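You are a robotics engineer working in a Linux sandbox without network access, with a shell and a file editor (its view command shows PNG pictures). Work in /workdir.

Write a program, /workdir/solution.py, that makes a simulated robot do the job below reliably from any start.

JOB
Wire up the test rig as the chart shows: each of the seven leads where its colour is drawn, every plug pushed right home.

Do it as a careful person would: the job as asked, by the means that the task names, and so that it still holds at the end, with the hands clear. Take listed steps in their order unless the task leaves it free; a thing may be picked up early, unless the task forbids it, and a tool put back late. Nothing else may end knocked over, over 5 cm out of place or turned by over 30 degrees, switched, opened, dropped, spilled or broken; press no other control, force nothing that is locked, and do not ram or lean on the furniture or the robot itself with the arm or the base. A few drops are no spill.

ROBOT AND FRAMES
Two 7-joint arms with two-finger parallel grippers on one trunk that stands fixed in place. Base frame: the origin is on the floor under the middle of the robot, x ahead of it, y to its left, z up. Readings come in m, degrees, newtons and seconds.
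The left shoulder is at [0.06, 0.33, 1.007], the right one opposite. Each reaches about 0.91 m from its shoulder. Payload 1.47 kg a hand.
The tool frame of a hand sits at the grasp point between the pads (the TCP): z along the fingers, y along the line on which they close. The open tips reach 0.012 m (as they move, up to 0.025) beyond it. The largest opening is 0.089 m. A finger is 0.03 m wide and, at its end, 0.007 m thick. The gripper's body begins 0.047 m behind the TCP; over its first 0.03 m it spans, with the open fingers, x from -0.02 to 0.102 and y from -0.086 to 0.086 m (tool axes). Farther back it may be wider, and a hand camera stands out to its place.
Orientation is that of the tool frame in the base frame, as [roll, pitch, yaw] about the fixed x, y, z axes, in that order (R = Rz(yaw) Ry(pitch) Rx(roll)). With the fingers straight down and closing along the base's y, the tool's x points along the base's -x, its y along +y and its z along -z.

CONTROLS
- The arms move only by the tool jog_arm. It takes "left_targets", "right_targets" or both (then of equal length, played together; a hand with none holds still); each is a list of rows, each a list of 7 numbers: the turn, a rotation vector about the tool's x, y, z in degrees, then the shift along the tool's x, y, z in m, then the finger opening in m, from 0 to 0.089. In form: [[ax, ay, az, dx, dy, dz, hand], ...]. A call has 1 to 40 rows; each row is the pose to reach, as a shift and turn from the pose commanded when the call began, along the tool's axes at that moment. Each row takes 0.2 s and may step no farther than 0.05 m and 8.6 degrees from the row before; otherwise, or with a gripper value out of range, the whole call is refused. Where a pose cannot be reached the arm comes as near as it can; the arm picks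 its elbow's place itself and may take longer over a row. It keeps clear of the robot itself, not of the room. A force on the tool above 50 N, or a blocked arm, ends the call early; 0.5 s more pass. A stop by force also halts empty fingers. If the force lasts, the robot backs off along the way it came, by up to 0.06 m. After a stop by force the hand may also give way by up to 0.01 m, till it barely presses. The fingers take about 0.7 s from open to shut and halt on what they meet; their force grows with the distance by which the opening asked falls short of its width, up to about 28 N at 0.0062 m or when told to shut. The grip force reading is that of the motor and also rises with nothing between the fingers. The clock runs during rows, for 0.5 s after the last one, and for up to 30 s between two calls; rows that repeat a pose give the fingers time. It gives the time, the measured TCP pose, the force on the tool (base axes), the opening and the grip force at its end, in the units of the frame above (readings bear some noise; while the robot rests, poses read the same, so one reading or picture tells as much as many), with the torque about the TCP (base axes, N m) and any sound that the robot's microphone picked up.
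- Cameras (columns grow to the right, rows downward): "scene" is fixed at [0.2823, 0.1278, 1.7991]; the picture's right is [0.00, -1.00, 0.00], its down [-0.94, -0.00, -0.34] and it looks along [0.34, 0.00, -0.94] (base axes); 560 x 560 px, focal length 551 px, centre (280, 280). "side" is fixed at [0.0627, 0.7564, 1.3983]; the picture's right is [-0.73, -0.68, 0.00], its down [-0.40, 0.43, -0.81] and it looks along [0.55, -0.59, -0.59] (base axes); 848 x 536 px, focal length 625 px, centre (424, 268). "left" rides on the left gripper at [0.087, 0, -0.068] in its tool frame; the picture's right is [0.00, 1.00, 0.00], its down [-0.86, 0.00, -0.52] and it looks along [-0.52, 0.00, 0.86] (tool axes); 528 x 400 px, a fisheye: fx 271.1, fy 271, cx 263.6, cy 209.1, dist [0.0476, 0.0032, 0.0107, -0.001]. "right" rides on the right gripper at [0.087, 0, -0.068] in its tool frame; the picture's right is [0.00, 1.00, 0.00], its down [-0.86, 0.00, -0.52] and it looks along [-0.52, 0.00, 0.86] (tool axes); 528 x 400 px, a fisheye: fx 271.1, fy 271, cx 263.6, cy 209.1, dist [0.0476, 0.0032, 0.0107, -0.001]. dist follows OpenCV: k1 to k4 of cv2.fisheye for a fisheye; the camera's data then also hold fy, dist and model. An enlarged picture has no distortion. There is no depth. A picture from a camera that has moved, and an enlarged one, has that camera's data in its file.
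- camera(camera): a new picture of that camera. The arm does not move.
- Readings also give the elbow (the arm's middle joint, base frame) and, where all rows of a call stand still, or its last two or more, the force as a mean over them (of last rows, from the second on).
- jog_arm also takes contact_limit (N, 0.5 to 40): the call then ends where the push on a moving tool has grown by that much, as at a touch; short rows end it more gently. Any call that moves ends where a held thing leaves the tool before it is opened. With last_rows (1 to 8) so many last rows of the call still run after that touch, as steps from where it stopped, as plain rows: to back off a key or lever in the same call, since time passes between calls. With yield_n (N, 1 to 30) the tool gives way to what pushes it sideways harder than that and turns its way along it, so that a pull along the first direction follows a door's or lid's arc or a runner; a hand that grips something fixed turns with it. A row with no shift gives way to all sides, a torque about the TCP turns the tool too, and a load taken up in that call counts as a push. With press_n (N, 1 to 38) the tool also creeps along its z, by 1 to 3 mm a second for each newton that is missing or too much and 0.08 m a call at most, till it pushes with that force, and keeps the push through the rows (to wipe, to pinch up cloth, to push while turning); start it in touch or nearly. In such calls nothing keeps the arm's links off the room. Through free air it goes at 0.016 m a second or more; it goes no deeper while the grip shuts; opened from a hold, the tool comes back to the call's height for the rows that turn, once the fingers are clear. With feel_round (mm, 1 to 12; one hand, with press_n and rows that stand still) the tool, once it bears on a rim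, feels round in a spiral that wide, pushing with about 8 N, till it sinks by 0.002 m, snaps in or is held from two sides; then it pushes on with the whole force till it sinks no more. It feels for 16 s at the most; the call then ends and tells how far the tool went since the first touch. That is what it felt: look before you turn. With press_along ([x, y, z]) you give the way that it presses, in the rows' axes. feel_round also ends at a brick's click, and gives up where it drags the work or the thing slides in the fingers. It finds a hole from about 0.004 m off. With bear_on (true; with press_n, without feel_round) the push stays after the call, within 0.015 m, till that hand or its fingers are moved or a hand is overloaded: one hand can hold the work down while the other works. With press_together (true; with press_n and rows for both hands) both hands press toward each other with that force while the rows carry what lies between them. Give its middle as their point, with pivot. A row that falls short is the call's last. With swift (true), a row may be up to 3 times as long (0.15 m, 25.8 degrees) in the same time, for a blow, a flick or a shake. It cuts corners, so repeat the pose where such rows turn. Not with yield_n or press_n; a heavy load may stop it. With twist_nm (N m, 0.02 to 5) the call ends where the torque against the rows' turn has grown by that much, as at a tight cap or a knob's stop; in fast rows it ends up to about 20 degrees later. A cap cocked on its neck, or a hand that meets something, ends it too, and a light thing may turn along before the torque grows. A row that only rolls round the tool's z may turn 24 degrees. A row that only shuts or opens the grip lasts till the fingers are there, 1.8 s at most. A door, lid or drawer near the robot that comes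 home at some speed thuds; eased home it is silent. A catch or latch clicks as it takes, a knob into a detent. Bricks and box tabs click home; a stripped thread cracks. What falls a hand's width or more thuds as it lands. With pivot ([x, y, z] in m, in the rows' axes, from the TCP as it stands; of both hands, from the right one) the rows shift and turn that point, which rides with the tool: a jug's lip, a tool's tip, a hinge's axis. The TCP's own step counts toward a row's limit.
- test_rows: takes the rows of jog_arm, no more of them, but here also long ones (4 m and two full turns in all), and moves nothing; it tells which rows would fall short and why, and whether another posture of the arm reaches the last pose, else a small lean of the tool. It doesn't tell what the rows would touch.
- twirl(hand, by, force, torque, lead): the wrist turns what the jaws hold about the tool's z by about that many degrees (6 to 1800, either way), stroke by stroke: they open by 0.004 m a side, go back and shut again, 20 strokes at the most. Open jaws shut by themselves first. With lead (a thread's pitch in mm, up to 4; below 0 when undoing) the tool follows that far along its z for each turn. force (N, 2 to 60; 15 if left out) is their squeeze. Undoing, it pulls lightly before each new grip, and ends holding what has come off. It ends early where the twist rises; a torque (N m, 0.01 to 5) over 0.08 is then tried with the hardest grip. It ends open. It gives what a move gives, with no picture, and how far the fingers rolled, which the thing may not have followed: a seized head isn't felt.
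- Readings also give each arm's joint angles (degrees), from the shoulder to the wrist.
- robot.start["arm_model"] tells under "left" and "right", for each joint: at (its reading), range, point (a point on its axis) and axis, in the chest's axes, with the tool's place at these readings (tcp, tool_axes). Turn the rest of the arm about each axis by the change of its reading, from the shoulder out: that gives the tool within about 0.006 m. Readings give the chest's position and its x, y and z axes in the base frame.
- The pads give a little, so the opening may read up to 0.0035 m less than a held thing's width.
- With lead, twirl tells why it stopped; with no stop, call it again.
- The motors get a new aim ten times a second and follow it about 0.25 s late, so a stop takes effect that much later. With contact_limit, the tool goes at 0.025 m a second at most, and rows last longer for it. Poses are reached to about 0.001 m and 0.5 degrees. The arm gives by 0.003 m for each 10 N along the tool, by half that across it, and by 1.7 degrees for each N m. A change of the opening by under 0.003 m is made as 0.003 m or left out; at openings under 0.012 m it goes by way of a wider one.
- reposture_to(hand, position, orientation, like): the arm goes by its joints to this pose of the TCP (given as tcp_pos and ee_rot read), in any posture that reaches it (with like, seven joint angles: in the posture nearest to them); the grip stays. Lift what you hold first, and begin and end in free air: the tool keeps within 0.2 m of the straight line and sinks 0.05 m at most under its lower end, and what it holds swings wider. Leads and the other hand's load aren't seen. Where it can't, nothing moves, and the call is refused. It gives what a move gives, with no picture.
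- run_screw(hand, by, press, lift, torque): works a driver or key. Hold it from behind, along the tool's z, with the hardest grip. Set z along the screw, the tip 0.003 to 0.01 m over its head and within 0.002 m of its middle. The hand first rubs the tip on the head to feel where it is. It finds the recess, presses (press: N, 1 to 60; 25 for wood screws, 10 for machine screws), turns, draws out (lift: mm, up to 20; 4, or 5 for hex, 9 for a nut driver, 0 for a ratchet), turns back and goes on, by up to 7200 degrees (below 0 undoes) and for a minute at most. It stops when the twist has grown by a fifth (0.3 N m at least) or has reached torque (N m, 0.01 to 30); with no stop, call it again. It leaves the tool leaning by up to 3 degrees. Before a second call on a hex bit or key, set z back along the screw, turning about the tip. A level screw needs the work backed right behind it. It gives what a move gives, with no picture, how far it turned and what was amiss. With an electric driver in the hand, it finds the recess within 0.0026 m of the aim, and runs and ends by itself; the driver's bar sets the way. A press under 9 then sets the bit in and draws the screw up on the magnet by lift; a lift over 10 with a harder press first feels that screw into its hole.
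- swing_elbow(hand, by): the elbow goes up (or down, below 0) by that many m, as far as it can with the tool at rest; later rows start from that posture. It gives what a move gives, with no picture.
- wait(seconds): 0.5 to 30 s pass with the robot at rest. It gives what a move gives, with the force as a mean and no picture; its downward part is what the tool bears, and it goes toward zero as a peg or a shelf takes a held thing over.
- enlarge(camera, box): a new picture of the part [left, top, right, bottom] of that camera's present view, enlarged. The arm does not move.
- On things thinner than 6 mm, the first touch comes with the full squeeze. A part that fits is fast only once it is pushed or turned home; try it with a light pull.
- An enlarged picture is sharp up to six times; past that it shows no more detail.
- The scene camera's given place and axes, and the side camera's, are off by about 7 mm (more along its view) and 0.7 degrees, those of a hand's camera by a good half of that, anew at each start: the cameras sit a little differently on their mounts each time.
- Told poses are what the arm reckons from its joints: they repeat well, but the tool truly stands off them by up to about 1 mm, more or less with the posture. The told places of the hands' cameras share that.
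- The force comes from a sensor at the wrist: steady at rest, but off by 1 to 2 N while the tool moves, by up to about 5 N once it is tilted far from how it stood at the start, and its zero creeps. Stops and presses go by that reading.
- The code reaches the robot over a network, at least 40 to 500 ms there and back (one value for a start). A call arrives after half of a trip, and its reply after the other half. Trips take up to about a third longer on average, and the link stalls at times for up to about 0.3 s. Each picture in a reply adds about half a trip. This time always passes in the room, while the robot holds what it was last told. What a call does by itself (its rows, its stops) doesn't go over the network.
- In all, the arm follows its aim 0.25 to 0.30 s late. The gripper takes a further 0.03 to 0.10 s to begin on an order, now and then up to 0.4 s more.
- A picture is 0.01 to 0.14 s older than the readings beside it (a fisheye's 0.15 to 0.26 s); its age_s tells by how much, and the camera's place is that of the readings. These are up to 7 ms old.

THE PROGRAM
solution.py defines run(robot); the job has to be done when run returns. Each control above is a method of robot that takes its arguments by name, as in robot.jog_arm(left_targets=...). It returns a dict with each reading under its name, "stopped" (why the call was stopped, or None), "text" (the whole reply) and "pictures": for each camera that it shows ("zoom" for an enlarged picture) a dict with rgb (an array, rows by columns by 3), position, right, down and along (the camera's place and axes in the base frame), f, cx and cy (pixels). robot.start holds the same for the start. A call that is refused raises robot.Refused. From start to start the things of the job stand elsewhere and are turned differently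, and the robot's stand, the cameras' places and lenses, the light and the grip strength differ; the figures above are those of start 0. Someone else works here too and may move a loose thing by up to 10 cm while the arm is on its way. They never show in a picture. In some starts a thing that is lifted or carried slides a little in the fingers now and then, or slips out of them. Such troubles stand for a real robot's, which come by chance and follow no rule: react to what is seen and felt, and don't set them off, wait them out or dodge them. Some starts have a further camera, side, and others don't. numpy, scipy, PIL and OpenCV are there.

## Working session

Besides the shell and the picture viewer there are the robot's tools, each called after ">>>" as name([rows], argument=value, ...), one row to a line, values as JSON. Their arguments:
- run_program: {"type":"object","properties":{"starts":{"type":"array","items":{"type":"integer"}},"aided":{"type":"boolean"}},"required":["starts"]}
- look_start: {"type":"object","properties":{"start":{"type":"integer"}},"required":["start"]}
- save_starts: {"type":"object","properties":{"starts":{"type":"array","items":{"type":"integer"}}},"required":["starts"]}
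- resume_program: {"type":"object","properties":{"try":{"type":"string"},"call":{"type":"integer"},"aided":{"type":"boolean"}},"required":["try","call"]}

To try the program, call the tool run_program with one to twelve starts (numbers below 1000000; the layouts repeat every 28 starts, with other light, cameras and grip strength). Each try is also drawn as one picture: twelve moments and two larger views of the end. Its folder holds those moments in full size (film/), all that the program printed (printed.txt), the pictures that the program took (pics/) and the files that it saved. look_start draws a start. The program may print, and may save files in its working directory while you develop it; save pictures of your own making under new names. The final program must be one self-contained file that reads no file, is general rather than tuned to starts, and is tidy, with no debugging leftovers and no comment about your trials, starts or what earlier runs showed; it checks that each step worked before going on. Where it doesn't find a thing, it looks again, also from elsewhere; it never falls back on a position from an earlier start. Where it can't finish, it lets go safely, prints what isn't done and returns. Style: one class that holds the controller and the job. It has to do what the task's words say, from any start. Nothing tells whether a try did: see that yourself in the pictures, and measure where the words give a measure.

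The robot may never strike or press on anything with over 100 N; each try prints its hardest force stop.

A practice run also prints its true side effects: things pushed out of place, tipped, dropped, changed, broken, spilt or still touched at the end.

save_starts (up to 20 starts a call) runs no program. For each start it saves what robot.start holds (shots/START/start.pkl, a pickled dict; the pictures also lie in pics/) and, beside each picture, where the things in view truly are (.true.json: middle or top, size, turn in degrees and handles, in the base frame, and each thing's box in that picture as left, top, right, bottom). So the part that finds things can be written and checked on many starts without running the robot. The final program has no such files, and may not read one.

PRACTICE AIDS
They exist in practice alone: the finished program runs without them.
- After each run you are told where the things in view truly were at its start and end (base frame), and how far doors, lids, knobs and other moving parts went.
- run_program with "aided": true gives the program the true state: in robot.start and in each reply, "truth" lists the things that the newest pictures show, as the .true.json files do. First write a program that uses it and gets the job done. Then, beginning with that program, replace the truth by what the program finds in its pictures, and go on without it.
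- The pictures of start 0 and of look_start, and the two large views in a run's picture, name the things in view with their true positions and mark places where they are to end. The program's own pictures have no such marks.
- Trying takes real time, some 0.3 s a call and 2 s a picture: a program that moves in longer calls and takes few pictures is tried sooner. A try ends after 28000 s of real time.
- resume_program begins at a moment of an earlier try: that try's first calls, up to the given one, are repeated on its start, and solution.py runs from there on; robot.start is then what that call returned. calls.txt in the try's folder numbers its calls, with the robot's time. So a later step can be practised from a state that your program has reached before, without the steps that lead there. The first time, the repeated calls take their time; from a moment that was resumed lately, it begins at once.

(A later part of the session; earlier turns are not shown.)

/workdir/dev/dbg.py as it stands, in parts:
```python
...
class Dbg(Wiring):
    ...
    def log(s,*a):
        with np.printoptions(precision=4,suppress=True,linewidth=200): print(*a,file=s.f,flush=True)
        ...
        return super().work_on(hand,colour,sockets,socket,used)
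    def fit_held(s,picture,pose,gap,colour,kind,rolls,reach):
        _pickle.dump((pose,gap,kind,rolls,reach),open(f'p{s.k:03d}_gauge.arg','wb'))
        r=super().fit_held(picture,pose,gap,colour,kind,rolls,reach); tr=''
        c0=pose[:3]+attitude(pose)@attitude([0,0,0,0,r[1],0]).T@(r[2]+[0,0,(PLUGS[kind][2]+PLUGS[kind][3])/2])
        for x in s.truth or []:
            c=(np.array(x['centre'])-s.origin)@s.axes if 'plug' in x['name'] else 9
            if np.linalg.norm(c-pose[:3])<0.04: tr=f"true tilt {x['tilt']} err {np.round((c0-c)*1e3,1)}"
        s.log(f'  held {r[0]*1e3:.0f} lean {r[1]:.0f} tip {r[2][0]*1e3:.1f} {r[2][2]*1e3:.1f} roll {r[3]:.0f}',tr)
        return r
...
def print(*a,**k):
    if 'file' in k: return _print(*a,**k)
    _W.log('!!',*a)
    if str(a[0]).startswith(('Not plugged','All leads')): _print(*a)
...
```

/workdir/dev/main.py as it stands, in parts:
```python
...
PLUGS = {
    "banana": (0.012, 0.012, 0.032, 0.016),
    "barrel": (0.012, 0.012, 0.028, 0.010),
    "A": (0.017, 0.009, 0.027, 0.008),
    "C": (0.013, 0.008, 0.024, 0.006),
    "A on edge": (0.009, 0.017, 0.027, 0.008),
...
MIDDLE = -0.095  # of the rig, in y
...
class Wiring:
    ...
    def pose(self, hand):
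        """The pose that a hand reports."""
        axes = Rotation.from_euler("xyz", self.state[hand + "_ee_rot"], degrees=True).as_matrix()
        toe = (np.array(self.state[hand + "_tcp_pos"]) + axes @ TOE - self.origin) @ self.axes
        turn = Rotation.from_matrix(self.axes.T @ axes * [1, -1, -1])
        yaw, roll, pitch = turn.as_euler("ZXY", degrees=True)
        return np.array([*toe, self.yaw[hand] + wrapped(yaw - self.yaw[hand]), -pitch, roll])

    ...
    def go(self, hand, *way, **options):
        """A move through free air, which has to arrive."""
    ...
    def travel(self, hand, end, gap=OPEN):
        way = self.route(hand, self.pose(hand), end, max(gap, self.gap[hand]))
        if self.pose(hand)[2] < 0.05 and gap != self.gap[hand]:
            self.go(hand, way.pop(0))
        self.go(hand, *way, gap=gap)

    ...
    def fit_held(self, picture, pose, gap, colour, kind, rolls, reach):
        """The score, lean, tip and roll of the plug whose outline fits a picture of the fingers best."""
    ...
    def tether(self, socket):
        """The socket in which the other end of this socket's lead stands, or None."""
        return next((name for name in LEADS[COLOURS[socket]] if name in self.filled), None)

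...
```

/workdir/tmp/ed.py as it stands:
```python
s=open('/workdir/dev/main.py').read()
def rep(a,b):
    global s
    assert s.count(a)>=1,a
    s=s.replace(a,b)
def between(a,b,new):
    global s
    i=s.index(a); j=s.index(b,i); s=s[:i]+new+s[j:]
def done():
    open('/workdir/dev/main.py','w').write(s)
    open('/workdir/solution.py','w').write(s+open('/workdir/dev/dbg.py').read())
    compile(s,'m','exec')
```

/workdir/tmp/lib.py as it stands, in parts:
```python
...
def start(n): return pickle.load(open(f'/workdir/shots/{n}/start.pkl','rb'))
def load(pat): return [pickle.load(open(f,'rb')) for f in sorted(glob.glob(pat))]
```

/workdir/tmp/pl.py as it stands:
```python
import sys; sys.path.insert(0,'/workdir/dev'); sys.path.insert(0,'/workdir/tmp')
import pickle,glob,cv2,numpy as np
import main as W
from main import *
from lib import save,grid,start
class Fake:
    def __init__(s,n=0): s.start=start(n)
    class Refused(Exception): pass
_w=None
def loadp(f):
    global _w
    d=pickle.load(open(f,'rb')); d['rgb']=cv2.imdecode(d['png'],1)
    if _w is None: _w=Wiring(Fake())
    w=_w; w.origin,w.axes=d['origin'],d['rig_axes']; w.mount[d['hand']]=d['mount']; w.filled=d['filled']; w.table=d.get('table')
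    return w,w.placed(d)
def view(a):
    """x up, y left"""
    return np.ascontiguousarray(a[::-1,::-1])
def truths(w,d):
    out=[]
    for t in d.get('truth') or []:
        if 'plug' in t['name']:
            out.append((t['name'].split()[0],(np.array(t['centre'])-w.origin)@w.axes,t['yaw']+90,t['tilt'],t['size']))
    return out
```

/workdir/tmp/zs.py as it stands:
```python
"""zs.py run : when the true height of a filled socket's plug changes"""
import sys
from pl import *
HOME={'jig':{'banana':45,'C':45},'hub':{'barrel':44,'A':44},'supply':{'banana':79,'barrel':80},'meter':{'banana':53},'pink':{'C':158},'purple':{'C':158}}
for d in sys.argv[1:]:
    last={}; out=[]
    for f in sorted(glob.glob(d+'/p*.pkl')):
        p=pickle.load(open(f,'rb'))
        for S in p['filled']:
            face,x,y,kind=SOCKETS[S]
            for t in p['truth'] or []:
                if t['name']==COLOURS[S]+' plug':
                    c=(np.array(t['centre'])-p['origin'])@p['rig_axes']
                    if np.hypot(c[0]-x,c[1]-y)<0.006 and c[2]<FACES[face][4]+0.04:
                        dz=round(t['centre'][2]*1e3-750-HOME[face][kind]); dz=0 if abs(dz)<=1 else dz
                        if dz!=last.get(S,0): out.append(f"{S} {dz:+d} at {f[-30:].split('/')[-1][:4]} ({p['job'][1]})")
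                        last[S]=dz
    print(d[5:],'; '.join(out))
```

```bash
cd /workdir && python - <<'E'
import pickle,numpy as np
d=pickle.load(open('shots/0/start.pkl','rb'))
m=d['arm_model']['right']
for k,v in m.items(): print(k,v)
E
grep -h "gauge<" runs/036_start16/log.txt runs/036_start20/log.txt | cut -c1-150 | head -8; grep -h -o "cannot follow.*" runs/036_start*/log.txt | sed 's/.*(row//' | sed 's/[0-9.]\+/N/g' | sort | uniq -c | sort -rn | head
```

```text
at [53.61, -20.84, -15.97, 112.36, -5.71, 87.67, -141.07]
range [[-175.0, 175.0], [-116.0, 118.0], [-175.0, 175.0], [-3.0, 181.0], [-175.0, 175.0], [-95.0, 178.0], [-175.0, 175.0]]
point [[0.06, -0.33, 0.0], [0.06, -0.33, 0.0], [-0.0018, -0.4139, 0.2738], [0.0378, -0.3845, 0.2918], [0.3114, -0.1738, 0.3554], [0.3114, -0.1738, 0.3554], [0.3708, -0.1261, 0.2585]]
axis [[0.0, 0.0, 1.0], [-0.805, 0.5933, 0.0], [-0.211, -0.2864, 0.9346], [-0.6214, 0.7774, 0.0979], [0.7781, 0.6269, -0.0393], [-0.6275, 0.7786, -0.0016], [0.002, -0.0004, -1.0]]
slides [False, False, False, False, False, False, False]
tcp [0.3711, -0.1262, 0.1087]
tool_axes [[-1.0, 0.0011, -0.002], [0.0011, 1.0, -0.0004], [0.002, -0.0004, -1.0]]
  78 t=126 gauge<deliver r [19.9 -239.6 219.7 | 12 60.0 -0] F=[1.0, 0.1, -0.1] gap=12.8 q=[44, -21, -13, 173, 34, -37, -22]
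  212 t=352 gauge<deliver r [18.8 -239.7 220.1 | 12 60.3 0] F=[0.9, 0.1, 0.1] gap=17.3 q=[48, -21, -17, 173, 35, -38, -24]
  235 t=400 gauge<deliver r [19.3 -239.8 220.5 | 12 60.0 -0] F=[0.8, 0.0, 0.0] gap=16.6 q=[48, -21, -16, 172, 37, -38, -25]
  279 t=481 gauge<deliver r [19.6 -240.8 220.6 | 12 60.4 0] F=[1.2, 0.1, 0.1] gap=12.8 q=[42, -20, -11, 173, 32, -38, -20]
  304 t=527 gauge<deliver r [18.7 -239.9 218.9 | 12 59.9 -0] F=[1.0, 0.1, 0.2] gap=16.6 q=[51, -21, -18, 172, 37, -38, -26]
  324 t=566 gauge<deliver r [19.6 -239.5 218.8 | 12 59.8 -0] F=[1.0, 0.1, 0.0] gap=18.2 q=[56, -22, -22, 172, 39, -39, -28]
  344 t=610 gauge<deliver r [19.4 -240.0 220.7 | 12 59.9 -0] F=[1.3, 0.1, 0.2] gap=18.2 q=[48, -21, -15, 172, 38, -38, -25]
  366 t=657 gauge<deliver r [19.5 -239.0 220.4 | 12 60.1 0] F=[1.2, 0.1, -0.1] gap=17.3 q=[46, -21, -14, 173, 35, -37, -23]
     44  N: joint N at its end (N is at the shoulder); short by N m an
     13  N: joint N, N at its end (N is at the shoulder); short by N m
      4  N: the arm is stretched; short by N m and N degrees; anoth
      3  N: joint N at its end (N is at the shoulder); short by N m and
      1  N: joint N, N at its end (N is at the shoulder); short by N m 
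```

```bash
cd /workdir && cat > tmp/e10.py <<'E'
import sys; sys.path.insert(0,'tmp')
import ed
from ed import rep, between, done
rep('''        x, y = (0.02, 0.145) if self.tether(socket) else (-0.01, 0.195)
        self.travel(hand, np.array([x, MIDDLE + y * side, 0.215, -12 * side, lean, 0]), 0)
''','''        x, y = (0.02, 0.145) if self.tether(socket) else (max(-0.01, 0.49 - self.origin[0]), 0.195)
        self.travel(hand, np.array([x, MIDDLE + y * side, 0.215, -12 * side, 55, 0]), 0)
''')
rep("def fit_held(self, picture, pose, gap, colour, kind, rolls, reach):","def fit_held(self, picture, pose, gap, colour, kind, rolls, expected, reach):")
rep("for lean in pose[4] + np.arange(-30, 25, 2):","for lean in expected + np.arange(-30, 25, 2):")
rep("abs(lean - pose[4])","abs(lean - expected)")
rep("COLOURS[socket], kind, rolls, behind + PLUGS[kind][3])[1:]","COLOURS[socket], kind, rolls, lean, behind + PLUGS[kind][3])[1:]")
rep('''            front = np.array([-0.062, *over[1:]])
            self.go(hand, np.array([front[0], self.pose(hand)[1], *over[2:]]), front, over)
''','''            places = [self.pose(hand)[:2], *[(-0.06, y) for y in (-0.16, -0.07) if y < over[1]]]
            self.go(hand, *[np.array([*place, 0.115, 0, 40, 0]) for place in places], over)
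''')
done()
E
python tmp/e10.py
python - <<'E'
s=open('/workdir/dev/dbg.py').read()
s=s.replace("def fit_held(s,picture,pose,gap,colour,kind,rolls,reach):","def fit_held(s,picture,pose,gap,colour,kind,rolls,expected,reach):")
s=s.replace("super().fit_held(picture,pose,gap,colour,kind,rolls,reach)","super().fit_held(picture,pose,gap,colour,kind,rolls,expected,reach)")
s=s.replace("_pickle.dump((pose,gap,kind,rolls,reach)","_pickle.dump((pose,gap,kind,rolls,expected,reach)")
s=s.replace("""s.log(f'  held {r[0]*1e3:.0f} lean {r[1]:.0f}""","""s.log(f'  held {r[0]*1e3:.0f} lean {r[1]:.0f}/{expected:.0f}""")
s=s.replace("""tr=f"true tilt {x['tilt']} err""","""tr=f"true tilt {x['tilt']} vs {abs(r[1]-pose[4]):.0f} err""")
open('/workdir/dev/dbg.py','w').write(s)
E
cat dev/main.py dev/dbg.py > solution.py
```

```text
(no output)
```

>>> run_program(starts=[13,14,15,16,17,19,20,21,22,23,24,25], aided=true)

```text
start 13: the program ran to its end; ended at 962 s after 671 calls; force stops 0; side effects: none; picture: runs/037_start13/film.png
truly, at the start (base frame, m): black lead middle [0.678, 0.174, 0.753]; black plug middle [0.557, 0.201, 0.756], turned -106.0 degrees; black plug middle [0.547, 0.169, 0.756], turned -106.0 degrees; red lead middle [0.642, 0.261, 0.753]; red plug middle [0.514, 0.277, 0.756], turned -90.0 degrees; red plug middle [0.512, 0.243, 0.756], turned -90.0 degrees; yellow lead middle [0.691, 0.318, 0.753]; yellow plug middle [0.578, 0.381, 0.756], turned -112.0 degrees; yellow plug middle [0.565, 0.351, 0.756], turned -107.0 degrees; grey lead middle [0.625, 0.408, 0.753]; grey plug middle [0.504, 0.436, 0.756], turned -100.0 degrees; grey plug middle [0.498, 0.402, 0.756], turned -100.0 degrees; white lead middle [0.593, -0.22, 0.752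]; white plug middle [0.477, -0.188, 0.754], turned -109.0 degrees; white plug middle [0.466, -0.221, 0.754], turned -109.0 degrees; blue lead middle [0.675, -0.263, 0.752]
truly, at the end (base frame, m): black lead middle [0.662, 0.155, 0.843]; black plug middle [0.667, 0.093, 0.829], turned -90.0 degrees; black plug middle [0.567, 0.125, 0.795], turned 0.0 degrees; red lead middle [0.732, 0.074, 0.848]; red plug middle [0.667, 0.007, 0.803], turned 180.0 degrees; red plug middle [0.667, 0.128, 0.829], turned -90.0 degrees; yellow lead middle [0.669, 0.056, 0.852]; yellow plug middle [0.667, -0.031, 0.803], turned 179.0 degrees; yellow plug middle [0.567, 0.082, 0.795], turned -90.0 degrees; grey lead middle [0.603, 0.065, 0.849]; grey plug middle [0.542, -0.04, 0.795], turned -180.0 degrees; grey plug middle [0.667, 0.058, 0.83], turned -90.0 degrees; white lead middle [0.621, -0.028, 0.828]; white plug middle [0.543, -0.076, 0.794], turned -90.0 degrees; white plug middle [0.567, 0.038, 0.796], turned -93.0 degrees; blue lead middle [0.662, -0.144, 0.866]
All leads are plugged in.

start 14: the program ran to its end; ended at 1172 s after 618 calls; force stops 0; side effects: none; picture: runs/037_start14/film.png
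truly, at the start (base frame, m): black lead middle [0.676, 0.304, 0.753]; black plug middle [0.547, 0.315, 0.756], turned -87.0 degrees; black plug middle [0.549, 0.281, 0.756], turned -87.0 degrees; red lead middle [0.562, 0.371, 0.753]; red plug middle [0.435, 0.396, 0.756], turned -94.0 degrees; red plug middle [0.432, 0.362, 0.756], turned -94.0 degrees; yellow lead middle [0.644, 0.438, 0.762]; yellow plug middle [0.517, 0.447, 0.756], turned -63.0 degrees; yellow plug middle [0.518, 0.411, 0.756], turned -120.0 degrees; grey lead middle [0.689, 0.474, 0.754]; grey plug middle [0.588, 0.549, 0.756], turned -122.0 degrees; grey plug middle [0.571, 0.52, 0.756], turned -116.0 degrees; white lead middle [0.652, -0.169, 0.752]; white plug middle [0.527, -0.156, 0.754], turned -88.0 degrees; white plug middle [0.528, -0.19, 0.754], turned -88.0 degrees; blue lead middle [0.535, -0.173, 0.756]
truly, at the end (base frame, m): black lead middle [0.616, 0.248, 0.832]; black plug middle [0.617, 0.193, 0.829], turned -89.0 degrees; black plug middle [0.517, 0.225, 0.795], turned 0.0 degrees; red lead middle [0.682, 0.17, 0.854]; red plug middle [0.617, 0.107, 0.803], turned 180.0 degrees; red plug middle [0.617, 0.228, 0.829], turned -91.0 degrees; yellow lead middle [0.586, 0.157, 0.862]; yellow plug middle [0.517, 0.182, 0.795], turned -179.0 degrees; yellow plug middle [0.617, 0.069, 0.803], turned 0.0 degrees; grey lead middle [0.572, 0.17, 0.864]; grey plug middle [0.493, 0.06, 0.794], turned 91.0 degrees; grey plug middle [0.617, 0.158, 0.83], turned -90.0 degrees; white lead middle [0.572, 0.069, 0.838]; white plug middle [0.492, 0.024, 0.794], turned -90.0 degrees; white plug middle [0.517, 0.138, 0.795], turned -91.0 degrees; blue lead middle [0.606, -0.042, 0.861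]
All leads are plugged in.

start 15: the program ran to its end; ended at 1844 s after 1026 calls; force stops 1, the hardest at 50 N; side effects: tr white lead is still touched; picture: runs/037_start15/film.png
truly, at the start (base frame, m): black lead middle [0.669, 0.13, 0.757]; black plug middle [0.552, 0.172, 0.756], turned -111.0 degrees; black plug middle [0.539, 0.14, 0.756], turned -111.0 degrees; red lead middle [0.606, 0.183, 0.753]; red plug middle [0.488, 0.235, 0.756], turned -106.0 degrees; red plug middle [0.478, 0.203, 0.756], turned -106.0 degrees; yellow lead middle [0.552, 0.286, 0.753]; yellow plug middle [0.425, 0.308, 0.756], turned -92.0 degrees; yellow plug middle [0.424, 0.274, 0.756], turned -92.0 degrees; grey lead middle [0.567, 0.363, 0.753]; grey plug middle [0.444, 0.395, 0.756], turned -97.0 degrees; grey plug middle [0.44, 0.361, 0.756], turned -97.0 degrees; white lead middle [0.645, -0.289, 0.752]; white plug middle [0.526, -0.249, 0.754], turned -100.0 degrees; white plug middle [0.519, -0.283, 0.754], turned -100.0 degrees; blue lead middle [0.537, -0.378, 0.752]
truly, at the end (base frame, m): black lead middle [0.619, 0.098, 0.843]; black plug middle [0.617, 0.043, 0.83], turned -89.0 degrees; black plug middle [0.517, 0.075, 0.795], turned -1.0 degrees; red lead middle [0.684, 0.02, 0.86]; red plug middle [0.617, -0.043, 0.803], turned -180.0 degrees; red plug middle [0.617, 0.078, 0.829], turned -90.0 degrees; yellow lead middle [0.615, -0.009, 0.855]; yellow plug middle [0.517, 0.032, 0.795], turned -90.0 degrees; yellow plug middle [0.617, -0.081, 0.803], turned 0.0 degrees; grey lead middle [0.552, 0.018, 0.866]; grey plug middle [0.493, -0.09, 0.794], turned -180.0 degrees; grey plug middle [0.617, 0.008, 0.83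], turned -91.0 degrees; white lead middle [0.512, -0.306, 0.772]; white plug middle [0.508, -0.13, 0.794], turned -116.0 degrees; white plug middle [0.393, -0.43, 0.758], turned -66.0 degrees; blue lead middle [0.537, -0.379, 0.752]
            ^^^^^^^^^^^^^^^^^^^^^^^^^^
KeyError: 'time cap'

start 16: the program ran to its end; ended at 1843 s after 1025 calls; force stops 1, the hardest at 50 N; side effects: none; picture: runs/037_start16/film.png
truly, at the start (base frame, m): black lead middle [0.523, 0.136, 0.753]; black plug middle [0.397, 0.153, 0.756], turned -95.0 degrees; black plug middle [0.394, 0.12, 0.756], turned -95.0 degrees; red lead middle [0.6, 0.237, 0.753]; red plug middle [0.471, 0.245, 0.756], turned -86.0 degrees; red plug middle [0.473, 0.211, 0.756], turned -86.0 degrees; yellow lead middle [0.563, 0.325, 0.754]; yellow plug middle [0.436, 0.347, 0.756], turned -91.0 degrees; yellow plug middle [0.434, 0.311, 0.756], turned -92.0 degrees; grey lead middle [0.487, 0.329, 0.753]; grey plug middle [0.379, 0.395, 0.756], turned -113.0 degrees; grey plug middle [0.365, 0.364, 0.756], turned -116.0 degrees; white lead middle [0.594, -0.254, 0.752]; white plug middle [0.47, -0.235, 0.754], turned -91.0 degrees; white plug middle [0.469, -0.269, 0.754], turned -91.0 degrees; blue lead middle [0.567, -0.362, 0.752]
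truly, at the end (base frame, m): black lead middle [0.568, 0.094, 0.831]; black plug middle [0.567, 0.043, 0.829], turned -90.0 degrees; black plug middle [0.467, 0.075, 0.795], turned -1.0 degrees; red lead middle [0.632, 0.023, 0.845]; red plug middle [0.567, -0.043, 0.803], turned -180.0 degrees; red plug middle [0.567, 0.078, 0.829], turned -91.0 degrees; yellow lead middle [0.568, 0.013, 0.857]; yellow plug middle [0.567, -0.081, 0.803], turned -180.0 degrees; yellow plug middle [0.467, 0.032, 0.795], turned -91.0 degrees; grey lead middle [0.527, 0.018, 0.858]; grey plug middle [0.443, -0.09, 0.794], turned -91.0 degrees; grey plug middle [0.567, 0.008, 0.83], turned -91.0 degrees; white lead middle [0.517, -0.088, 0.875]; white plug middle [0.443, -0.126, 0.794], turned 90.0 degrees; white plug middle [0.467, -0.012, 0.795], turned -90.0 degrees; blue lead middle [0.552, -0.209, 0.871]
All leads are plugged in.

start 17: the program ran to its end; ended at 1380 s after 859 calls; force stops 0; side effects: none; picture: runs/037_start17/film.png
truly, at the start (base frame, m): black lead middle [0.611, 0.323, 0.753]; black plug middle [0.495, 0.357, 0.756], turned -115.0 degrees; black plug middle [0.481, 0.326, 0.756], turned -115.0 degrees; red lead middle [0.738, 0.4, 0.753]; red plug middle [0.632, 0.421, 0.756], turned -122.0 degrees; red plug middle [0.614, 0.392, 0.756], turned -122.0 degrees; yellow lead middle [0.618, 0.499, 0.754]; yellow plug middle [0.493, 0.466, 0.756], turned -68.0 degrees; yellow plug middle [0.505, 0.434, 0.756], turned -69.0 degrees; grey lead middle [0.635, 0.531, 0.753]; grey plug middle [0.52, 0.584, 0.756], turned -104.0 degrees; grey plug middle [0.51, 0.551, 0.756], turned -106.0 degrees; white lead middle [0.565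, -0.039, 0.755]; white plug middle [0.438, -0.014, 0.754], turned -82.0 degrees; white plug middle [0.456, -0.033, 0.754], turned -86.0 degrees; blue lead middle [0.585, -0.18, 0.756]
truly, at the end (base frame, m): black lead middle [0.661, 0.295, 0.824]; black plug middle [0.667, 0.243, 0.829], turned -90.0 degrees; black plug middle [0.567, 0.275, 0.795], turned 0.0 degrees; red lead middle [0.724, 0.209, 0.854]; red plug middle [0.667, 0.157, 0.803], turned -91.0 degrees; red plug middle [0.667, 0.278, 0.829], turned -91.0 degrees; yellow lead middle [0.663, 0.21, 0.856]; yellow plug middle [0.667, 0.119, 0.804], turned 90.0 degrees; yellow plug middle [0.567, 0.232, 0.795], turned 0.0 degrees; grey lead middle [0.635, 0.202, 0.849]; grey plug middle [0.543, 0.11, 0.794], turned -180.0 degrees; grey plug middle [0.667, 0.208, 0.83], turned -90.0 degrees; white lead middle [0.613, 0.108, 0.831]; white plug middle [0.542, 0.074, 0.794], turned -90.0 degrees; white plug middle [0.567, 0.187, 0.796], turned -92.0 degrees; blue lead middle [0.644, 0.005, 0.871]
All leads are plugged in.

start 19: the program ran to its end; ended at 1331 s after 814 calls; force stops 1, the hardest at 50 N; side effects: none; picture: runs/037_start19/film.png
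truly, at the start (base frame, m): black lead middle [0.59, 0.236, 0.753]; black plug middle [0.465, 0.27, 0.756], turned -98.0 degrees; black plug middle [0.461, 0.236, 0.756], turned -98.0 degrees; red lead middle [0.719, 0.31, 0.753]; red plug middle [0.607, 0.345, 0.756], turned -74.0 degrees; red plug middle [0.617, 0.313, 0.756], turned -74.0 degrees; yellow lead middle [0.595, 0.401, 0.753]; yellow plug middle [0.465, 0.397, 0.756], turned -76.0 degrees; yellow plug middle [0.473, 0.364, 0.756], turned -76.0 degrees; grey lead middle [0.745, 0.438, 0.753]; grey plug middle [0.626, 0.481, 0.756], turned -102.0 degrees; grey plug middle [0.619, 0.448, 0.756], turned -102.0 degrees; white lead middle [0.65, -0.194, 0.753]; white plug middle [0.535, -0.139, 0.754], turned -110.0 degrees; white plug middle [0.53, -0.164, 0.754], turned -108.0 degrees; blue lead middle [0.61, -0.238, 0.753]
truly, at the end (base frame, m): black lead middle [0.667, 0.195, 0.828]; black plug middle [0.567, 0.175, 0.795], turned 180.0 degrees; black plug middle [0.667, 0.143, 0.829], turned -90.0 degrees; red lead middle [0.701, 0.134, 0.85]; red plug middle [0.667, 0.057, 0.803], turned -165.0 degrees; red plug middle [0.667, 0.178, 0.829], turned -90.0 degrees; yellow lead middle [0.67, 0.1, 0.847]; yellow plug middle [0.667, 0.019, 0.803], turned -179.0 degrees; yellow plug middle [0.567, 0.132, 0.795], turned -89.0 degrees; grey lead middle [0.602, 0.102, 0.855]; grey plug middle [0.543, 0.01, 0.794], turned -179.0 degrees; grey plug middle [0.667, 0.108, 0.83], turned -89.0 degrees; white lead middle [0.614, 0.004, 0.86]; white plug middle [0.543, -0.026, 0.794], turned 90.0 degrees; white plug middle [0.567, 0.088, 0.795], turned -90.0 degrees; blue lead middle [0.643, -0.078, 0.897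]
All leads are plugged in.

start 20: the program ran to its end; ended at 1587 s after 876 calls; force stops 0; side effects: none; picture: runs/037_start20/film.png
truly, at the start (base frame, m): black lead middle [0.494, 0.28, 0.753]; black plug middle [0.374, 0.317, 0.756], turned -108.0 degrees; black plug middle [0.363, 0.285, 0.756], turned -108.0 degrees; red lead middle [0.496, 0.43, 0.757]; red plug middle [0.377, 0.393, 0.756], turned -71.0 degrees; red plug middle [0.388, 0.361, 0.756], turned -71.0 degrees; yellow lead middle [0.563, 0.367, 0.753]; yellow plug middle [0.462, 0.449, 0.756], turned -121.0 degrees; yellow plug middle [0.444, 0.42, 0.756], turned -121.0 degrees; grey lead middle [0.652, 0.492, 0.753]; grey plug middle [0.532, 0.531, 0.756], turned -100.0 degrees; grey plug middle [0.526, 0.498, 0.756], turned -100.0 degrees; white lead middle [0.514, -0.113, 0.752]; white plug middle [0.39, -0.092, 0.754], turned -92.0 degrees; white plug middle [0.389, -0.126, 0.754], turned -92.0 degrees; blue lead middle [0.589, -0.277, 0.752]
truly, at the end (base frame, m): black lead middle [0.522, 0.155, 0.822]; black plug middle [0.567, 0.193, 0.833], turned 91.0 degrees; black plug middle [0.467, 0.225, 0.795], turned -180.0 degrees; red lead middle [0.568, 0.244, 0.837]; red plug middle [0.567, 0.107, 0.803], turned -176.0 degrees; red plug middle [0.567, 0.228, 0.829], turned -87.0 degrees; yellow lead middle [0.541, 0.166, 0.848]; yellow plug middle [0.567, 0.069, 0.803], turned -178.0 degrees; yellow plug middle [0.467, 0.182, 0.795], turned -90.0 degrees; grey lead middle [0.491, 0.172, 0.811]; grey plug middle [0.443, 0.06, 0.794], turned -90.0 degrees; grey plug middle [0.452, 0.298, 0.76], turned 96.0 degrees; white lead middle [0.512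, 0.055, 0.826]; white plug middle [0.442, 0.024, 0.794], turned 90.0 degrees; white plug middle [0.467, 0.138, 0.795], turned -92.0 degrees; blue lead middle [0.56, -0.045, 0.865]
Not plugged in: supply 12V

start 21: the program ran to its end; ended at 1143 s after 765 calls; force stops 0; side effects: none; picture: runs/037_start21/film.png
truly, at the start (base frame, m): black lead middle [0.602, 0.182, 0.753]; black plug middle [0.476, 0.211, 0.756], turned -95.0 degrees; black plug middle [0.473, 0.177, 0.756], turned -95.0 degrees; red lead middle [0.648, 0.28, 0.753]; red plug middle [0.519, 0.292, 0.756], turned -88.0 degrees; red plug middle [0.521, 0.258, 0.756], turned -88.0 degrees; yellow lead middle [0.591, 0.36, 0.753]; yellow plug middle [0.461, 0.362, 0.756], turned -83.0 degrees; yellow plug middle [0.465, 0.328, 0.756], turned -83.0 degrees; grey lead middle [0.664, 0.421, 0.753]; grey plug middle [0.538, 0.436, 0.756], turned -89.0 degrees; grey plug middle [0.539, 0.402, 0.756], turned -89.0 degrees; white lead middle [0.728, -0.271, 0.752]; white plug middle [0.615, -0.216, 0.754], turned -108.0 degrees; white plug middle [0.604, -0.248, 0.754], turned -108.0 degrees; blue lead middle [0.658, -0.392, 0.754]
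truly, at the end (base frame, m): black lead middle [0.666, 0.152, 0.836]; black plug middle [0.567, 0.125, 0.795], turned -180.0 degrees; black plug middle [0.667, 0.093, 0.829], turned -91.0 degrees; red lead middle [0.705, 0.076, 0.855]; red plug middle [0.667, 0.128, 0.829], turned -90.0 degrees; red plug middle [0.667, 0.007, 0.803], turned -90.0 degrees; yellow lead middle [0.665, 0.046, 0.858]; yellow plug middle [0.667, -0.031, 0.803], turned -180.0 degrees; yellow plug middle [0.567, 0.082, 0.795], turned -91.0 degrees; grey lead middle [0.612, 0.063, 0.838]; grey plug middle [0.543, -0.04, 0.794], turned -179.0 degrees; grey plug middle [0.667, 0.058, 0.83], turned -90.0 degrees; white lead middle [0.589, 0.0, 0.871]; white plug middle [0.543, -0.076, 0.794], turned 90.0 degrees; white plug middle [0.533, -0.004, 0.765], turned 103.0 degrees; blue lead middle [0.658, -0.145, 0.867]
All leads are plugged in.

start 22: the program ran to its end; ended at 1939 s after 1291 calls; force stops 1, the hardest at 50 N; side effects: none; picture: runs/037_start22/film.png
truly, at the start (base frame, m): black lead middle [0.6, 0.187, 0.753]; black plug middle [0.473, 0.163, 0.756], turned -73.0 degrees; black plug middle [0.483, 0.131, 0.756], turned -71.0 degrees; red lead middle [0.581, 0.231, 0.753]; red plug middle [0.448, 0.235, 0.756], turned -84.0 degrees; red plug middle [0.458, 0.206, 0.756], turned -87.0 degrees; yellow lead middle [0.668, 0.233, 0.754]; yellow plug middle [0.576, 0.318, 0.756], turned -117.0 degrees; yellow plug middle [0.536, 0.272, 0.756], turned -113.0 degrees; grey lead middle [0.559, 0.418, 0.753]; grey plug middle [0.435, 0.397, 0.756], turned -73.0 degrees; grey plug middle [0.445, 0.365, 0.756], turned -73.0 degrees; white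 lead middle [0.536, -0.272, 0.753]; white plug middle [0.405, -0.242, 0.754], turned -98.0 degrees; white plug middle [0.422, -0.278, 0.754], turned -105.0 degrees; blue lead middle [0.665, -0.291, 0.755]
truly, at the end (base frame, m): black lead middle [0.632, 0.066, 0.854]; black plug middle [0.617, 0.043, 0.829], turned 0.0 degrees; black plug middle [0.517, 0.075, 0.795], turned -90.0 degrees; red lead middle [0.656, 0.051, 0.852]; red plug middle [0.617, -0.043, 0.803], turned -179.0 degrees; red plug middle [0.617, 0.078, 0.829], turned -90.0 degrees; yellow lead middle [0.618, -0.015, 0.851]; yellow plug middle [0.517, 0.032, 0.795], turned -90.0 degrees; yellow plug middle [0.617, -0.081, 0.803], turned 0.0 degrees; grey lead middle [0.554, 0.0, 0.84]; grey plug middle [0.493, -0.09, 0.794], turned -180.0 degrees; grey plug middle [0.617, 0.008, 0.83], turned -89.0 degrees; white lead middle [0.56, -0.094, 0.808]; white plug middle [0.492, -0.126, 0.795], turned -90.0 degrees; white plug middle [0.517, -0.012, 0.795], turned -91.0 degrees; blue lead middle [0.66, -0.273, 0.755]
            ^^^^^^^^^^^^^^^^^^^^^^^^^^
KeyError: 'time cap'

start 23: the program ran to its end; ended at 1266 s after 768 calls; force stops 0; side effects: none; picture: runs/037_start23/film.png
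truly, at the start (base frame, m): black lead middle [0.646, 0.232, 0.753]; black plug middle [0.519, 0.256, 0.756], turned -94.0 degrees; black plug middle [0.516, 0.223, 0.756], turned -94.0 degrees; red lead middle [0.699, 0.322, 0.753]; red plug middle [0.581, 0.355, 0.756], turned -99.0 degrees; red plug middle [0.576, 0.321, 0.756], turned -99.0 degrees; yellow lead middle [0.548, 0.354, 0.753]; yellow plug middle [0.447, 0.354, 0.756], turned -119.0 degrees; yellow plug middle [0.431, 0.324, 0.756], turned -119.0 degrees; grey lead middle [0.667, 0.464, 0.753]; grey plug middle [0.541, 0.479, 0.756], turned -89.0 degrees; grey plug middle [0.542, 0.445, 0.756], turned -89.0 degrees; white lead middle [0.654, -0.159, 0.752]; white plug middle [0.528, -0.157, 0.754], turned -83.0 degrees; white plug middle [0.532, -0.19, 0.754], turned -83.0 degrees; blue lead middle [0.529, -0.209, 0.752]
truly, at the end (base frame, m): black lead middle [0.619, 0.195, 0.834]; black plug middle [0.617, 0.143, 0.829], turned -90.0 degrees; black plug middle [0.517, 0.175, 0.795], turned 0.0 degrees; red lead middle [0.672, 0.123, 0.868]; red plug middle [0.617, 0.057, 0.803], turned -90.0 degrees; red plug middle [0.617, 0.178, 0.829], turned -91.0 degrees; yellow lead middle [0.613, 0.11, 0.875]; yellow plug middle [0.617, 0.019, 0.803], turned -90.0 degrees; yellow plug middle [0.517, 0.132, 0.795], turned -90.0 degrees; grey lead middle [0.566, 0.111, 0.863]; grey plug middle [0.493, 0.01, 0.794], turned -179.0 degrees; grey plug middle [0.617, 0.108, 0.83], turned -90.0 degrees; white lead middle [0.563, 0.008, 0.841]; white plug middle [0.492, -0.026, 0.794], turned -90.0 degrees; white plug middle [0.517, 0.087, 0.796], turned -93.0 degrees; blue lead middle [0.593, -0.128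, 0.881]
All leads are plugged in.

start 24: the program ran to its end; ended at 957 s after 611 calls; force stops 0; side effects: none; picture: runs/037_start24/film.png
truly, at the start (base frame, m): black lead middle [0.55, 0.275, 0.753]; black plug middle [0.43, 0.306, 0.756], turned -109.0 degrees; black plug middle [0.419, 0.274, 0.756], turned -109.0 degrees; red lead middle [0.654, 0.376, 0.754]; red plug middle [0.534, 0.381, 0.756], turned -84.0 degrees; red plug middle [0.538, 0.347, 0.756], turned -84.0 degrees; yellow lead middle [0.497, 0.355, 0.753]; yellow plug middle [0.371, 0.385, 0.756], turned -96.0 degrees; yellow plug middle [0.368, 0.352, 0.756], turned -96.0 degrees; grey lead middle [0.586, 0.464, 0.753]; grey plug middle [0.49, 0.547, 0.756], turned -123.0 degrees; grey plug middle [0.472, 0.518, 0.756], turned -123.0 degrees; white lead middle [0.651, -0.09, 0.752]; white plug middle [0.524, -0.094, 0.754], turned -61.0 degrees; white plug middle [0.54, -0.124, 0.754], turned -61.0 degrees; blue lead middle [0.48, -0.213, 0.752]
truly, at the end (base frame, m): black lead middle [0.564, 0.249, 0.834]; black plug middle [0.567, 0.193, 0.829], turned -90.0 degrees; black plug middle [0.467, 0.225, 0.795], turned 0.0 degrees; red lead middle [0.621, 0.163, 0.862]; red plug middle [0.567, 0.107, 0.803], turned 180.0 degrees; red plug middle [0.567, 0.228, 0.829], turned -91.0 degrees; yellow lead middle [0.568, 0.142, 0.859]; yellow plug middle [0.567, 0.069, 0.803], turned -180.0 degrees; yellow plug middle [0.467, 0.182, 0.795], turned -91.0 degrees; grey lead middle [0.495, 0.168, 0.853]; grey plug middle [0.443, 0.06, 0.794], turned -179.0 degrees; grey plug middle [0.567, 0.158, 0.83], turned -90.0 degrees; white lead middle [0.469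, 0.048, 0.824]; white plug middle [0.443, 0.024, 0.794], turned -90.0 degrees; white plug middle [0.467, 0.138, 0.795], turned -91.0 degrees; blue lead middle [0.561, -0.043, 0.862]
All leads are plugged in.

start 25: the program ran to its end; ended at 1823 s after 975 calls; force stops 0; side effects: tr purple tipped; tr green lead b is still touched; picture: runs/037_start25/film.png
truly, at the start (base frame, m): black lead middle [0.646, 0.258, 0.753]; black plug middle [0.517, 0.257, 0.756], turned -82.0 degrees; black plug middle [0.522, 0.223, 0.756], turned -82.0 degrees; red lead middle [0.714, 0.375, 0.754]; red plug middle [0.591, 0.333, 0.756], turned -64.0 degrees; red plug middle [0.607, 0.302, 0.756], turned -64.0 degrees; yellow lead middle [0.595, 0.26, 0.759]; yellow plug middle [0.496, 0.34, 0.756], turned -122.0 degrees; yellow plug middle [0.478, 0.311, 0.756], turned -122.0 degrees; grey lead middle [0.676, 0.433, 0.753]; grey plug middle [0.563, 0.49, 0.756], turned -109.0 degrees; grey plug middle [0.553, 0.458, 0.756], turned -109.0 degrees; white lead middle [0.64, -0.188, 0.752]; white plug middle [0.524, -0.141, 0.754], turned -104.0 degrees; white plug middle [0.515, -0.174, 0.754], turned -104.0 degrees; blue lead middle [0.681, -0.293, 0.752]
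truly, at the end (base frame, m): black lead middle [0.665, 0.203, 0.853]; black plug middle [0.667, 0.143, 0.829], turned -91.0 degrees; black plug middle [0.567, 0.175, 0.795], turned 0.0 degrees; red lead middle [0.73, 0.116, 0.875]; red plug middle [0.667, 0.057, 0.804], turned 179.0 degrees; red plug middle [0.667, 0.178, 0.829], turned -91.0 degrees; yellow lead middle [0.66, 0.099, 0.873]; yellow plug middle [0.567, 0.132, 0.795], turned 1.0 degrees; yellow plug middle [0.667, 0.019, 0.803], turned 0.0 degrees; grey lead middle [0.596, 0.122, 0.844]; grey plug middle [0.543, 0.01, 0.795], turned -180.0 degrees; grey plug middle [0.667, 0.108, 0.83], turned -90.0 degrees; white lead middle [0.625, 0.024, 0.842]; white plug middle [0.544, -0.026, 0.794], turned -90.0 degrees; white plug middle [0.567, 0.088, 0.796], turned -92.0 degrees; blue lead middle [0.681, -0.293, 0.752]
            ^^^^^^^^^^^^^^^^^^^^^^^^^^
KeyError: 'time cap'
```

```bash
cd /workdir; W=290 python tmp/sm.py runs/037_start*/log.txt | grep -v ": T[e]*([^)]*) ok$"; python tmp/zs.py runs/037_start*
```

```text
--- 037_start13
149 jig -: N(-10,80,352) S(-28,97,348) T(-25,145,332) ok
407 jig DATA: S(-98,-306,340) T(-74,-348,8) ok
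450 hub 1: S(-76,-271,28) Te(-48,-316,44) FAIL ok
537 hub 2: T(47,-431,352) THUD !held thing left tool;  T(20,-416,4) ok
639 pink phone: T(-13,-377,36) ok !!! All leads are plugg
--- 037_start14
146 jig -: S(40,82,352) S(17,155,320) N(17,156,320) T(-3,174,320) ok
252 jig +: S(1,212,312) T(19,223,304) ok
346 hub 12V: S(71,147,296) T(18,175,316) ok
399 jig DATA: S(15,-371,0) T(-14,-377,0) ok
569 pink phone: T(-88,-354,44) ok !!! All leads are plugg
--- 037_start15
143 jig -: S(25,94,344) T(-1,130,336) ok
246 jig +: T(-86,240,356) THUD !held thing left tool;  T(-85,276,352) ok
394 jig DATA: T(6,-316,348) !plug sits badly in fin S(5,-316,348) T(-29,-314,348) !plug sits badly in fin S(-30,-314,344) N(-55,-300,348) N(-7,-267,0) == S(-59,-303,344) T(-4,-348,8) !plug sits badly in fin T(-4,-348,4) !plug sits badly in fin S(-3,-348,4) N(-27,-330,4) N(-29,-336,4) == T(
716 hub 1: N(-67,-266,0) S(-74,-268,0) !fingers shut on nothin S(-74,-267,356) !held thing left tool;  N(-73,-268,356) T(-103,-265,352) FAIL !plug has slipped Ne(-110,-302,356) == Ne(-109,-292,348) Ne(-108,-289,344) Se(-108,-293,348) Se(-104,-388,352) Ne(-106,-419,352) Ne(-108,-426,4) == N
1010 hub 2: S(-48,-415,20)
--- 037_start16
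132 jig -: N(-37,84,348) S(-32,96,344) S(-14,134,332) N(-6,149,324) T(-30,166,324) ok
273 jig +: S(-44,250,336) T(-61,226,336) ok
338 meter COM: S(-24,250,312) T(-46,227,316) ok
387 hub 12V: S(34,89,332) S(11,161,316) N(19,148,316) N(9,159,316) S(8,160,316) S(16,147,316) ANEW POP ok == T(-10,229,300) ok
559 jig DATA: S(5,-302,0) T(-61,-332,0) !plug sits badly in fin T(-60,-334,352) ok
629 hub 1: S(3,-278,68) T(-68,-360,60) !plug sits badly in fin T(-66,-359,56) ok
701 hub 2: T(-67,-472,12) !plug sits badly in fin S(-69,-474,48) T(-91,-450,48) !plug sits badly in fin S(-87,-448,60) N(-87,-479,64) N(-88,-483,64) == S(-92,-495,64) T(-86,-464,68) ok
848 purple phone: Te(-44,-491,72) !plug sits badly in fin T(-48,-478,96) ok
900 hub 3: S(-9,-340,332) T(-77,-349,336) !plug sits badly in fin S(-69,-342,0) T(-73,-423,4) ok
990 pink phone: T(-69,-352,24) ok !!! All leads are plugg
--- 037_start17
74 meter A: S(59,181,284) T(5,202,296) ok
169 jig -: N(-60,82,352) S(-72,82,352) T(-28,136,332) FAIL !left hand did not arri T(-20,130,312) ok
308 jig +: T(-69,159,324) !plug sits badly in fin T(-65,160,328) ok
491 jig DATA: S(-108,-265,4) T(-37,-320,20) ok
541 hub 1: S(-97,-217,60) T(-22,-311,76) ok
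654 hub 3: Te(-17,-314,24) FAIL FAIL FAIL !plug did not go in Ne(-30,-270,8) Ne(6,-263,0) Se(-34,-311,16) T(-53,-349,16) ok
822 pink phone: Te(-25,-343,12) ok !!! All leads are plugg
--- 037_start19
69 meter A: S(50,193,288) T(10,185,300) ok
373 jig DATA: S(-33,-297,344) T(-62,-318,344) ok
415 hub 1: N(-28,-272,352) S(-38,-286,8) S(-22,-322,40) !fingers shut on nothin N(-17,-317,60) S(-20,-320,60) S(25,-346,84) ANEW POP ok == S(-69,-408,72) T(-29,-405,72) ok
670 hub 3: N(-74,-360,36) S(-94,-361,28) S(-76,-418,28) T(-75,-466,28) ok
744 pink phone: Te(-87,-382,32) ok !!! All leads are plugg
--- 037_start20
43 supply +: T(-72,182,20) FAIL POP ok
116 supply -: T(-97,101,344) FAIL FAIL POP FAIL POP !plug did not go in T(-96,105,356) FAIL !plug sits badly in fin S(-33,130,304) S(-46,198,300) N(-73,199,308) N(-84,234,316) == T(-110,256,316) FAIL POP ok
346 jig -: N(21,83,348) N(22,84,348) S(22,85,348) T(-20,136,12) ok
522 hub 12V: ANEW POP !plug has slipped == T(-16,266,288) ok
614 jig DATA: S(-73,-308,0) T(-75,-344,0) ok
657 hub 1: Ne(-71,-269,4) Ne(-71,-276,12) Se(-69,-283,16) T(-59,-318,40) ok
845 pink phone: T(-13,-413,52) ok !supply 12V
--- 037_start21
39 supply +: T(-39,176,4) THUD !held thing left tool;  T(-40,209,356) ok
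84 meter A: T(-54,138,336) !fingers do not hold pl ANEW POP ok == T(15,210,292) ok
222 supply -: T(-85,94,356) THUD !held thing left tool;  T(-106,80,4) ok
493 jig DATA: S(41,-330,340) T(1,-344,340) ok
536 hub 1: S(49,-273,24) POP T(3,-334,44) !right hand did not arr T(20,-300,60) ok
686 hub 3: N(54,-351,328) T(57,-320,328) ok
728 pink phone: T(18,-345,44) ok !!! All leads are plugg
--- 037_start22
102 supply -: S(-32,113,336) T(-26,142,328) ok
253 meter COM: S(19,205,292) !fingers shut on nothin S(18,202,296) T(-23,194,304) ok
369 jig DATA: S(-91,-312,344) T(-60,-316,344) ok
411 hub 1: S(-88,-270,356) S(-89,-348,20) N(-60,-298,20) N(-72,-301,16) S(-76,-302,16) S(-62,-360,28) ANEW POP ok == S(-14,-398,100) T(14,-404,104) FAIL FAIL FAIL !plug did not go in T(15,-396,84) !plug sits badly in fin S(19,-394,60) N(-27,-352,16) N(-36,-355,12) ANEW POP ok == T(-25,-394
1251 hub 2: Ne(115,-330,200)
--- 037_start23
170 jig -: N(8,81,352) S(-12,97,344) T(23,231,304) ok
276 jig +: !it found no way there; == T(-78,188,332) ok
446 jig DATA: S(18,-322,8) T(-74,-344,4) ok
495 hub 1: Ne(-5,-278,56) S(3,-278,68) S(-7,-347,72) N(-18,-334,64) T(-26,-348,68) ok
692 hub 3: S(-90,-271,352) T(-87,-342,356) ok
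734 pink phone: T(-73,-296,20) ok !!! All leads are plugg
--- 037_start24
96 supply -: !it found no way there; == T(-30,122,340) ok
165 jig -: N(-37,82,352) T(-47,97,344) ok
358 jig DATA: S(77,-306,28) T(-11,-333,8) ok
400 hub 1: N(43,-272,192) T(68,-296,184) ok
460 hub 2: S(12,-436,344) T(-57,-419,348) ok
576 pink phone: T(-105,-354,16) ok !!! All leads are plugg
--- 037_start25
39 supply +: T(46,172,28) FAIL POP ok
89 meter A: T(37,199,308) !plug sits badly in fin T(39,196,300) ok
205 jig -: N(-36,80,344) N(-34,82,340) N(-34,82,340) N(-32,83,340) S(-32,85,336) T(-22,153,328) ok
396 hub 12V: T(46,219,296) !plug sits badly in fin T(50,211,276) ok
487 jig DATA: S(-48,-310,348) T(-62,-349,348) FAIL FAIL !plug sits badly in fin T(-59,-349,348) ok
655 hub 2: T(-89,-454,340) THUD !held thing left tool;  T(-100,-450,352) ok
699 purple phone: Te(-75,-456,60) FAIL !right hand did not arr T(-72,-439,88) FAIL POP !plug sits badly in fin Ne(-71,-434,216) S(-66,-471,208) Ne(-60,-406,12) Se(-72,-407,4) ANEW POP ok == T(-32,-461,160) FAIL FAIL FAIL !plug did not go in T(-32,-462,160) FAIL
037_start13 
037_start14 
037_start15 
037_start16 
037_start17 
037_start19 
037_start20 supply - +4 at p040 (jig -)
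037_start21 
037_start22 jig DATA +2 at p047 (hub 1); jig DATA +0 at p060 (hub 1)
037_start23 
037_start24 
037_start25 
```

```bash
cd /workdir && grep -B4 "sits badly" runs/037_start*/log.txt | grep "held" | cut -c10-130; for s in 15 16 25; do awk '/held/{h=$0} /sits badly/{print FILENAME, h, $0}' runs/037_start$s/log.txt | cut -c10-170; done; grep -n "passed its limit\|leant\|blocked" runs/037_start*/log.txt | cut -c10-250
```

```text
start15/log.txt-  held 14 lean 92/68 tip -2.2 -25.8 roll 0 true tilt 14 vs 37 err [-0.1 -0.7 12.2]
start15/log.txt-  held 17 lean 89/75 tip -3.2 -34.5 roll 0 true tilt 16 vs 34 err [-1.7 -0.4  4. ]
start15/log.txt-  held 16 lean 88/68 tip -3.0 -34.3 roll 0 true tilt 1 vs 33 err [-3.2 -1.1  3.3]
start15/log.txt-  held 17 lean 89/75 tip -3.2 -34.5 roll 0 true tilt 1 vs 34 err [-0.3  0.2  2.3]
start15/log.txt-  held 15 lean 88/68 tip -3.0 -34.3 roll 0 true tilt 1 vs 33 err [-3.  -1.3  3.1]
start15/log.txt-  held 19 lean 89/75 tip -3.2 -34.5 roll 0 true tilt 3 vs 34 err [-1.5 -0.8  3.2]
start16/log.txt-  held 18 lean 62/68 tip -4.7 -29.1 roll 0 true tilt 6 vs 7 err [2.4 1.2 3.3]
start16/log.txt-  held 20 lean 68/68 tip -2.7 -32.3 roll 0 true tilt 13 vs 13 err [1.9 0.3 1.4]
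start16/log.txt-  held 30 lean 68/68 tip -3.0 -30.8 roll 0 
start16/log.txt-  held 16 lean 77/75 tip -3.5 -30.2 roll 0 
start16/log.txt-  held 26 lean 60/60 tip -5.0 -28.2 roll 90 
start16/log.txt-  held 19 lean 74/68 tip -3.5 -31.8 roll 0 
start17/log.txt-  held 36 lean 64/60 tip -6.2 -39.2 roll 0 true tilt 9 vs 9 err [0.5 0.2 2.1]
start20/log.txt-  held 27 lean 58/68 tip -11.5 -37.1 roll 0 true tilt 3 vs 3 err [ 0.9 -0.3 -0.5]
start22/log.txt-  held 17 lean 52/60 tip -6.0 -27.2 roll 0 true tilt 5 vs 3 err [-1.1 -0.5 -1.8]
start25/log.txt-  held 35 lean 60/60 tip -7.0 -37.5 roll 0 true tilt 4 vs 5 err [-1.6 -0.2  0.6]
start25/log.txt-  held 29 lean 60/60 tip -7.2 -29.2 roll 0 true tilt 5 vs 5 err [-1.8  0.   0.5]
start25/log.txt-  held 20 lean 72/68 tip -3.7 -31.3 roll 0 true tilt 17 vs 17 err [-0.8  1.8 -0.2]
start25/log.txt-  held 14 lean 90/68 tip -2.0 -32.0 roll 0 
start15/log.txt   held 14 lean 92/68 tip -2.2 -25.8 roll 0 true tilt 14 vs 37 err [-0.1 -0.7 12.2] !! white to jig DATA: the plug sits badly in the fingers
start15/log.txt   held 17 lean 89/75 tip -3.2 -34.5 roll 0 true tilt 16 vs 34 err [-1.7 -0.4  4. ] !! white to jig DATA: the plug sits badly in the fingers
start15/log.txt   held 16 lean 88/68 tip -3.0 -34.3 roll 0 true tilt 1 vs 33 err [-3.2 -1.1  3.3] !! white to jig DATA: the plug sits badly in the fingers
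start15/log.txt   held 17 lean 89/75 tip -3.2 -34.5 roll 0 true tilt 1 vs 34 err [-0.3  0.2  2.3] !! white to jig DATA: the plug sits badly in the fingers
start15/log.txt   held 15 lean 88/68 tip -3.0 -34.3 roll 0 true tilt 1 vs 33 err [-3.  -1.3  3.1] !! white to jig DATA: the plug sits badly in the fingers
start15/log.txt   held 19 lean 89/75 tip -3.2 -34.5 roll 0 true tilt 3 vs 34 err [-1.5 -0.8  3.2] !! white to jig DATA: the plug sits badly in the fingers
start16/log.txt   held 18 lean 62/68 tip -4.7 -29.1 roll 0 true tilt 6 vs 7 err [2.4 1.2 3.3] !! white to jig DATA: the plug sits badly in the fingers
start16/log.txt   held 20 lean 68/68 tip -2.7 -32.3 roll 0 true tilt 13 vs 13 err [1.9 0.3 1.4] !! white to hub 1: the plug sits badly in the fingers
start16/log.txt   held 30 lean 68/68 tip -3.0 -30.8 roll 0  !! green to hub 2: the plug sits badly in the fingers
start16/log.txt   held 16 lean 77/75 tip -3.5 -30.2 roll 0  !! green to hub 2: the plug sits badly in the fingers
start16/log.txt   held 26 lean 60/60 tip -5.0 -28.2 roll 90  !! green to purple phone: the plug sits badly in the fingers
start16/log.txt   held 19 lean 74/68 tip -3.5 -31.8 roll 0  !! blue to hub 3: the plug sits badly in the fingers
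start25/log.txt   held 35 lean 60/60 tip -7.0 -37.5 roll 0 true tilt 4 vs 5 err [-1.6 -0.2  0.6] !! red to meter A: the plug sits badly in the fingers
start25/log.txt   held 29 lean 60/60 tip -7.2 -29.2 roll 0 true tilt 5 vs 5 err [-1.8  0.   0.5] !! grey to hub 12V: the plug sits badly in the fingers
start25/log.txt   held 20 lean 72/68 tip -3.7 -31.3 roll 0 true tilt 17 vs 17 err [-0.8  1.8 -0.2] !! white to jig DATA: the plug sits badly in the fingers
start25/log.txt   held 14 lean 90/68 tip -2.0 -32.0 roll 0  !! green to purple phone: the plug sits badly in the fingers
start15/log.txt:634:  698 t=1168 nudge<_m r [-78.0 -299.7 7.1 | -12 -0.3 0] F=[-0.2, 1.2, 0.6] gap=0.0 q=[-37, 5, 46, 149, -7, 28, 28, 1.3] stopped in row 6 (right hand): the force on the tool passed its limit at 50 N (the readings are from 
start16/log.txt:398:  434 t=681 nudge<_m l [6.0 161.2 11.4 | -44 -0.1 0] F=[-1.3, 0.0, 2.3] gap=0.0 q=[-17, 12, 33, 139, -12, 32, -17, 1.28] stopped in row 26 (left hand): the force on the tool passed its limit at 50 N (the readings are from
start19/log.txt:424:  474 t=720 nudge<_m r [-12.7 -329.8 8.0 | -30 0.1 0] F=[0.1, 0.3, 0.4] gap=0.0 q=[12, 22, 4, 121, -2, 36, 48, 1.26] stopped in row 10 (right hand): the force on the tool passed its limit at 50 N (the readings are from af
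start22/log.txt:653:  1170 t=1687 nudge<_m r [-17.9 -349.2 8.3 | 16 -0.5 0] F=[0.0, -0.2, 0.9] gap=0.0 q=[-23, 12, 23, 138, -9, 32, -8, 1.28] stopped in row 7 (right hand): the force on the tool passed its limit at 50 N (the readings are fro
```

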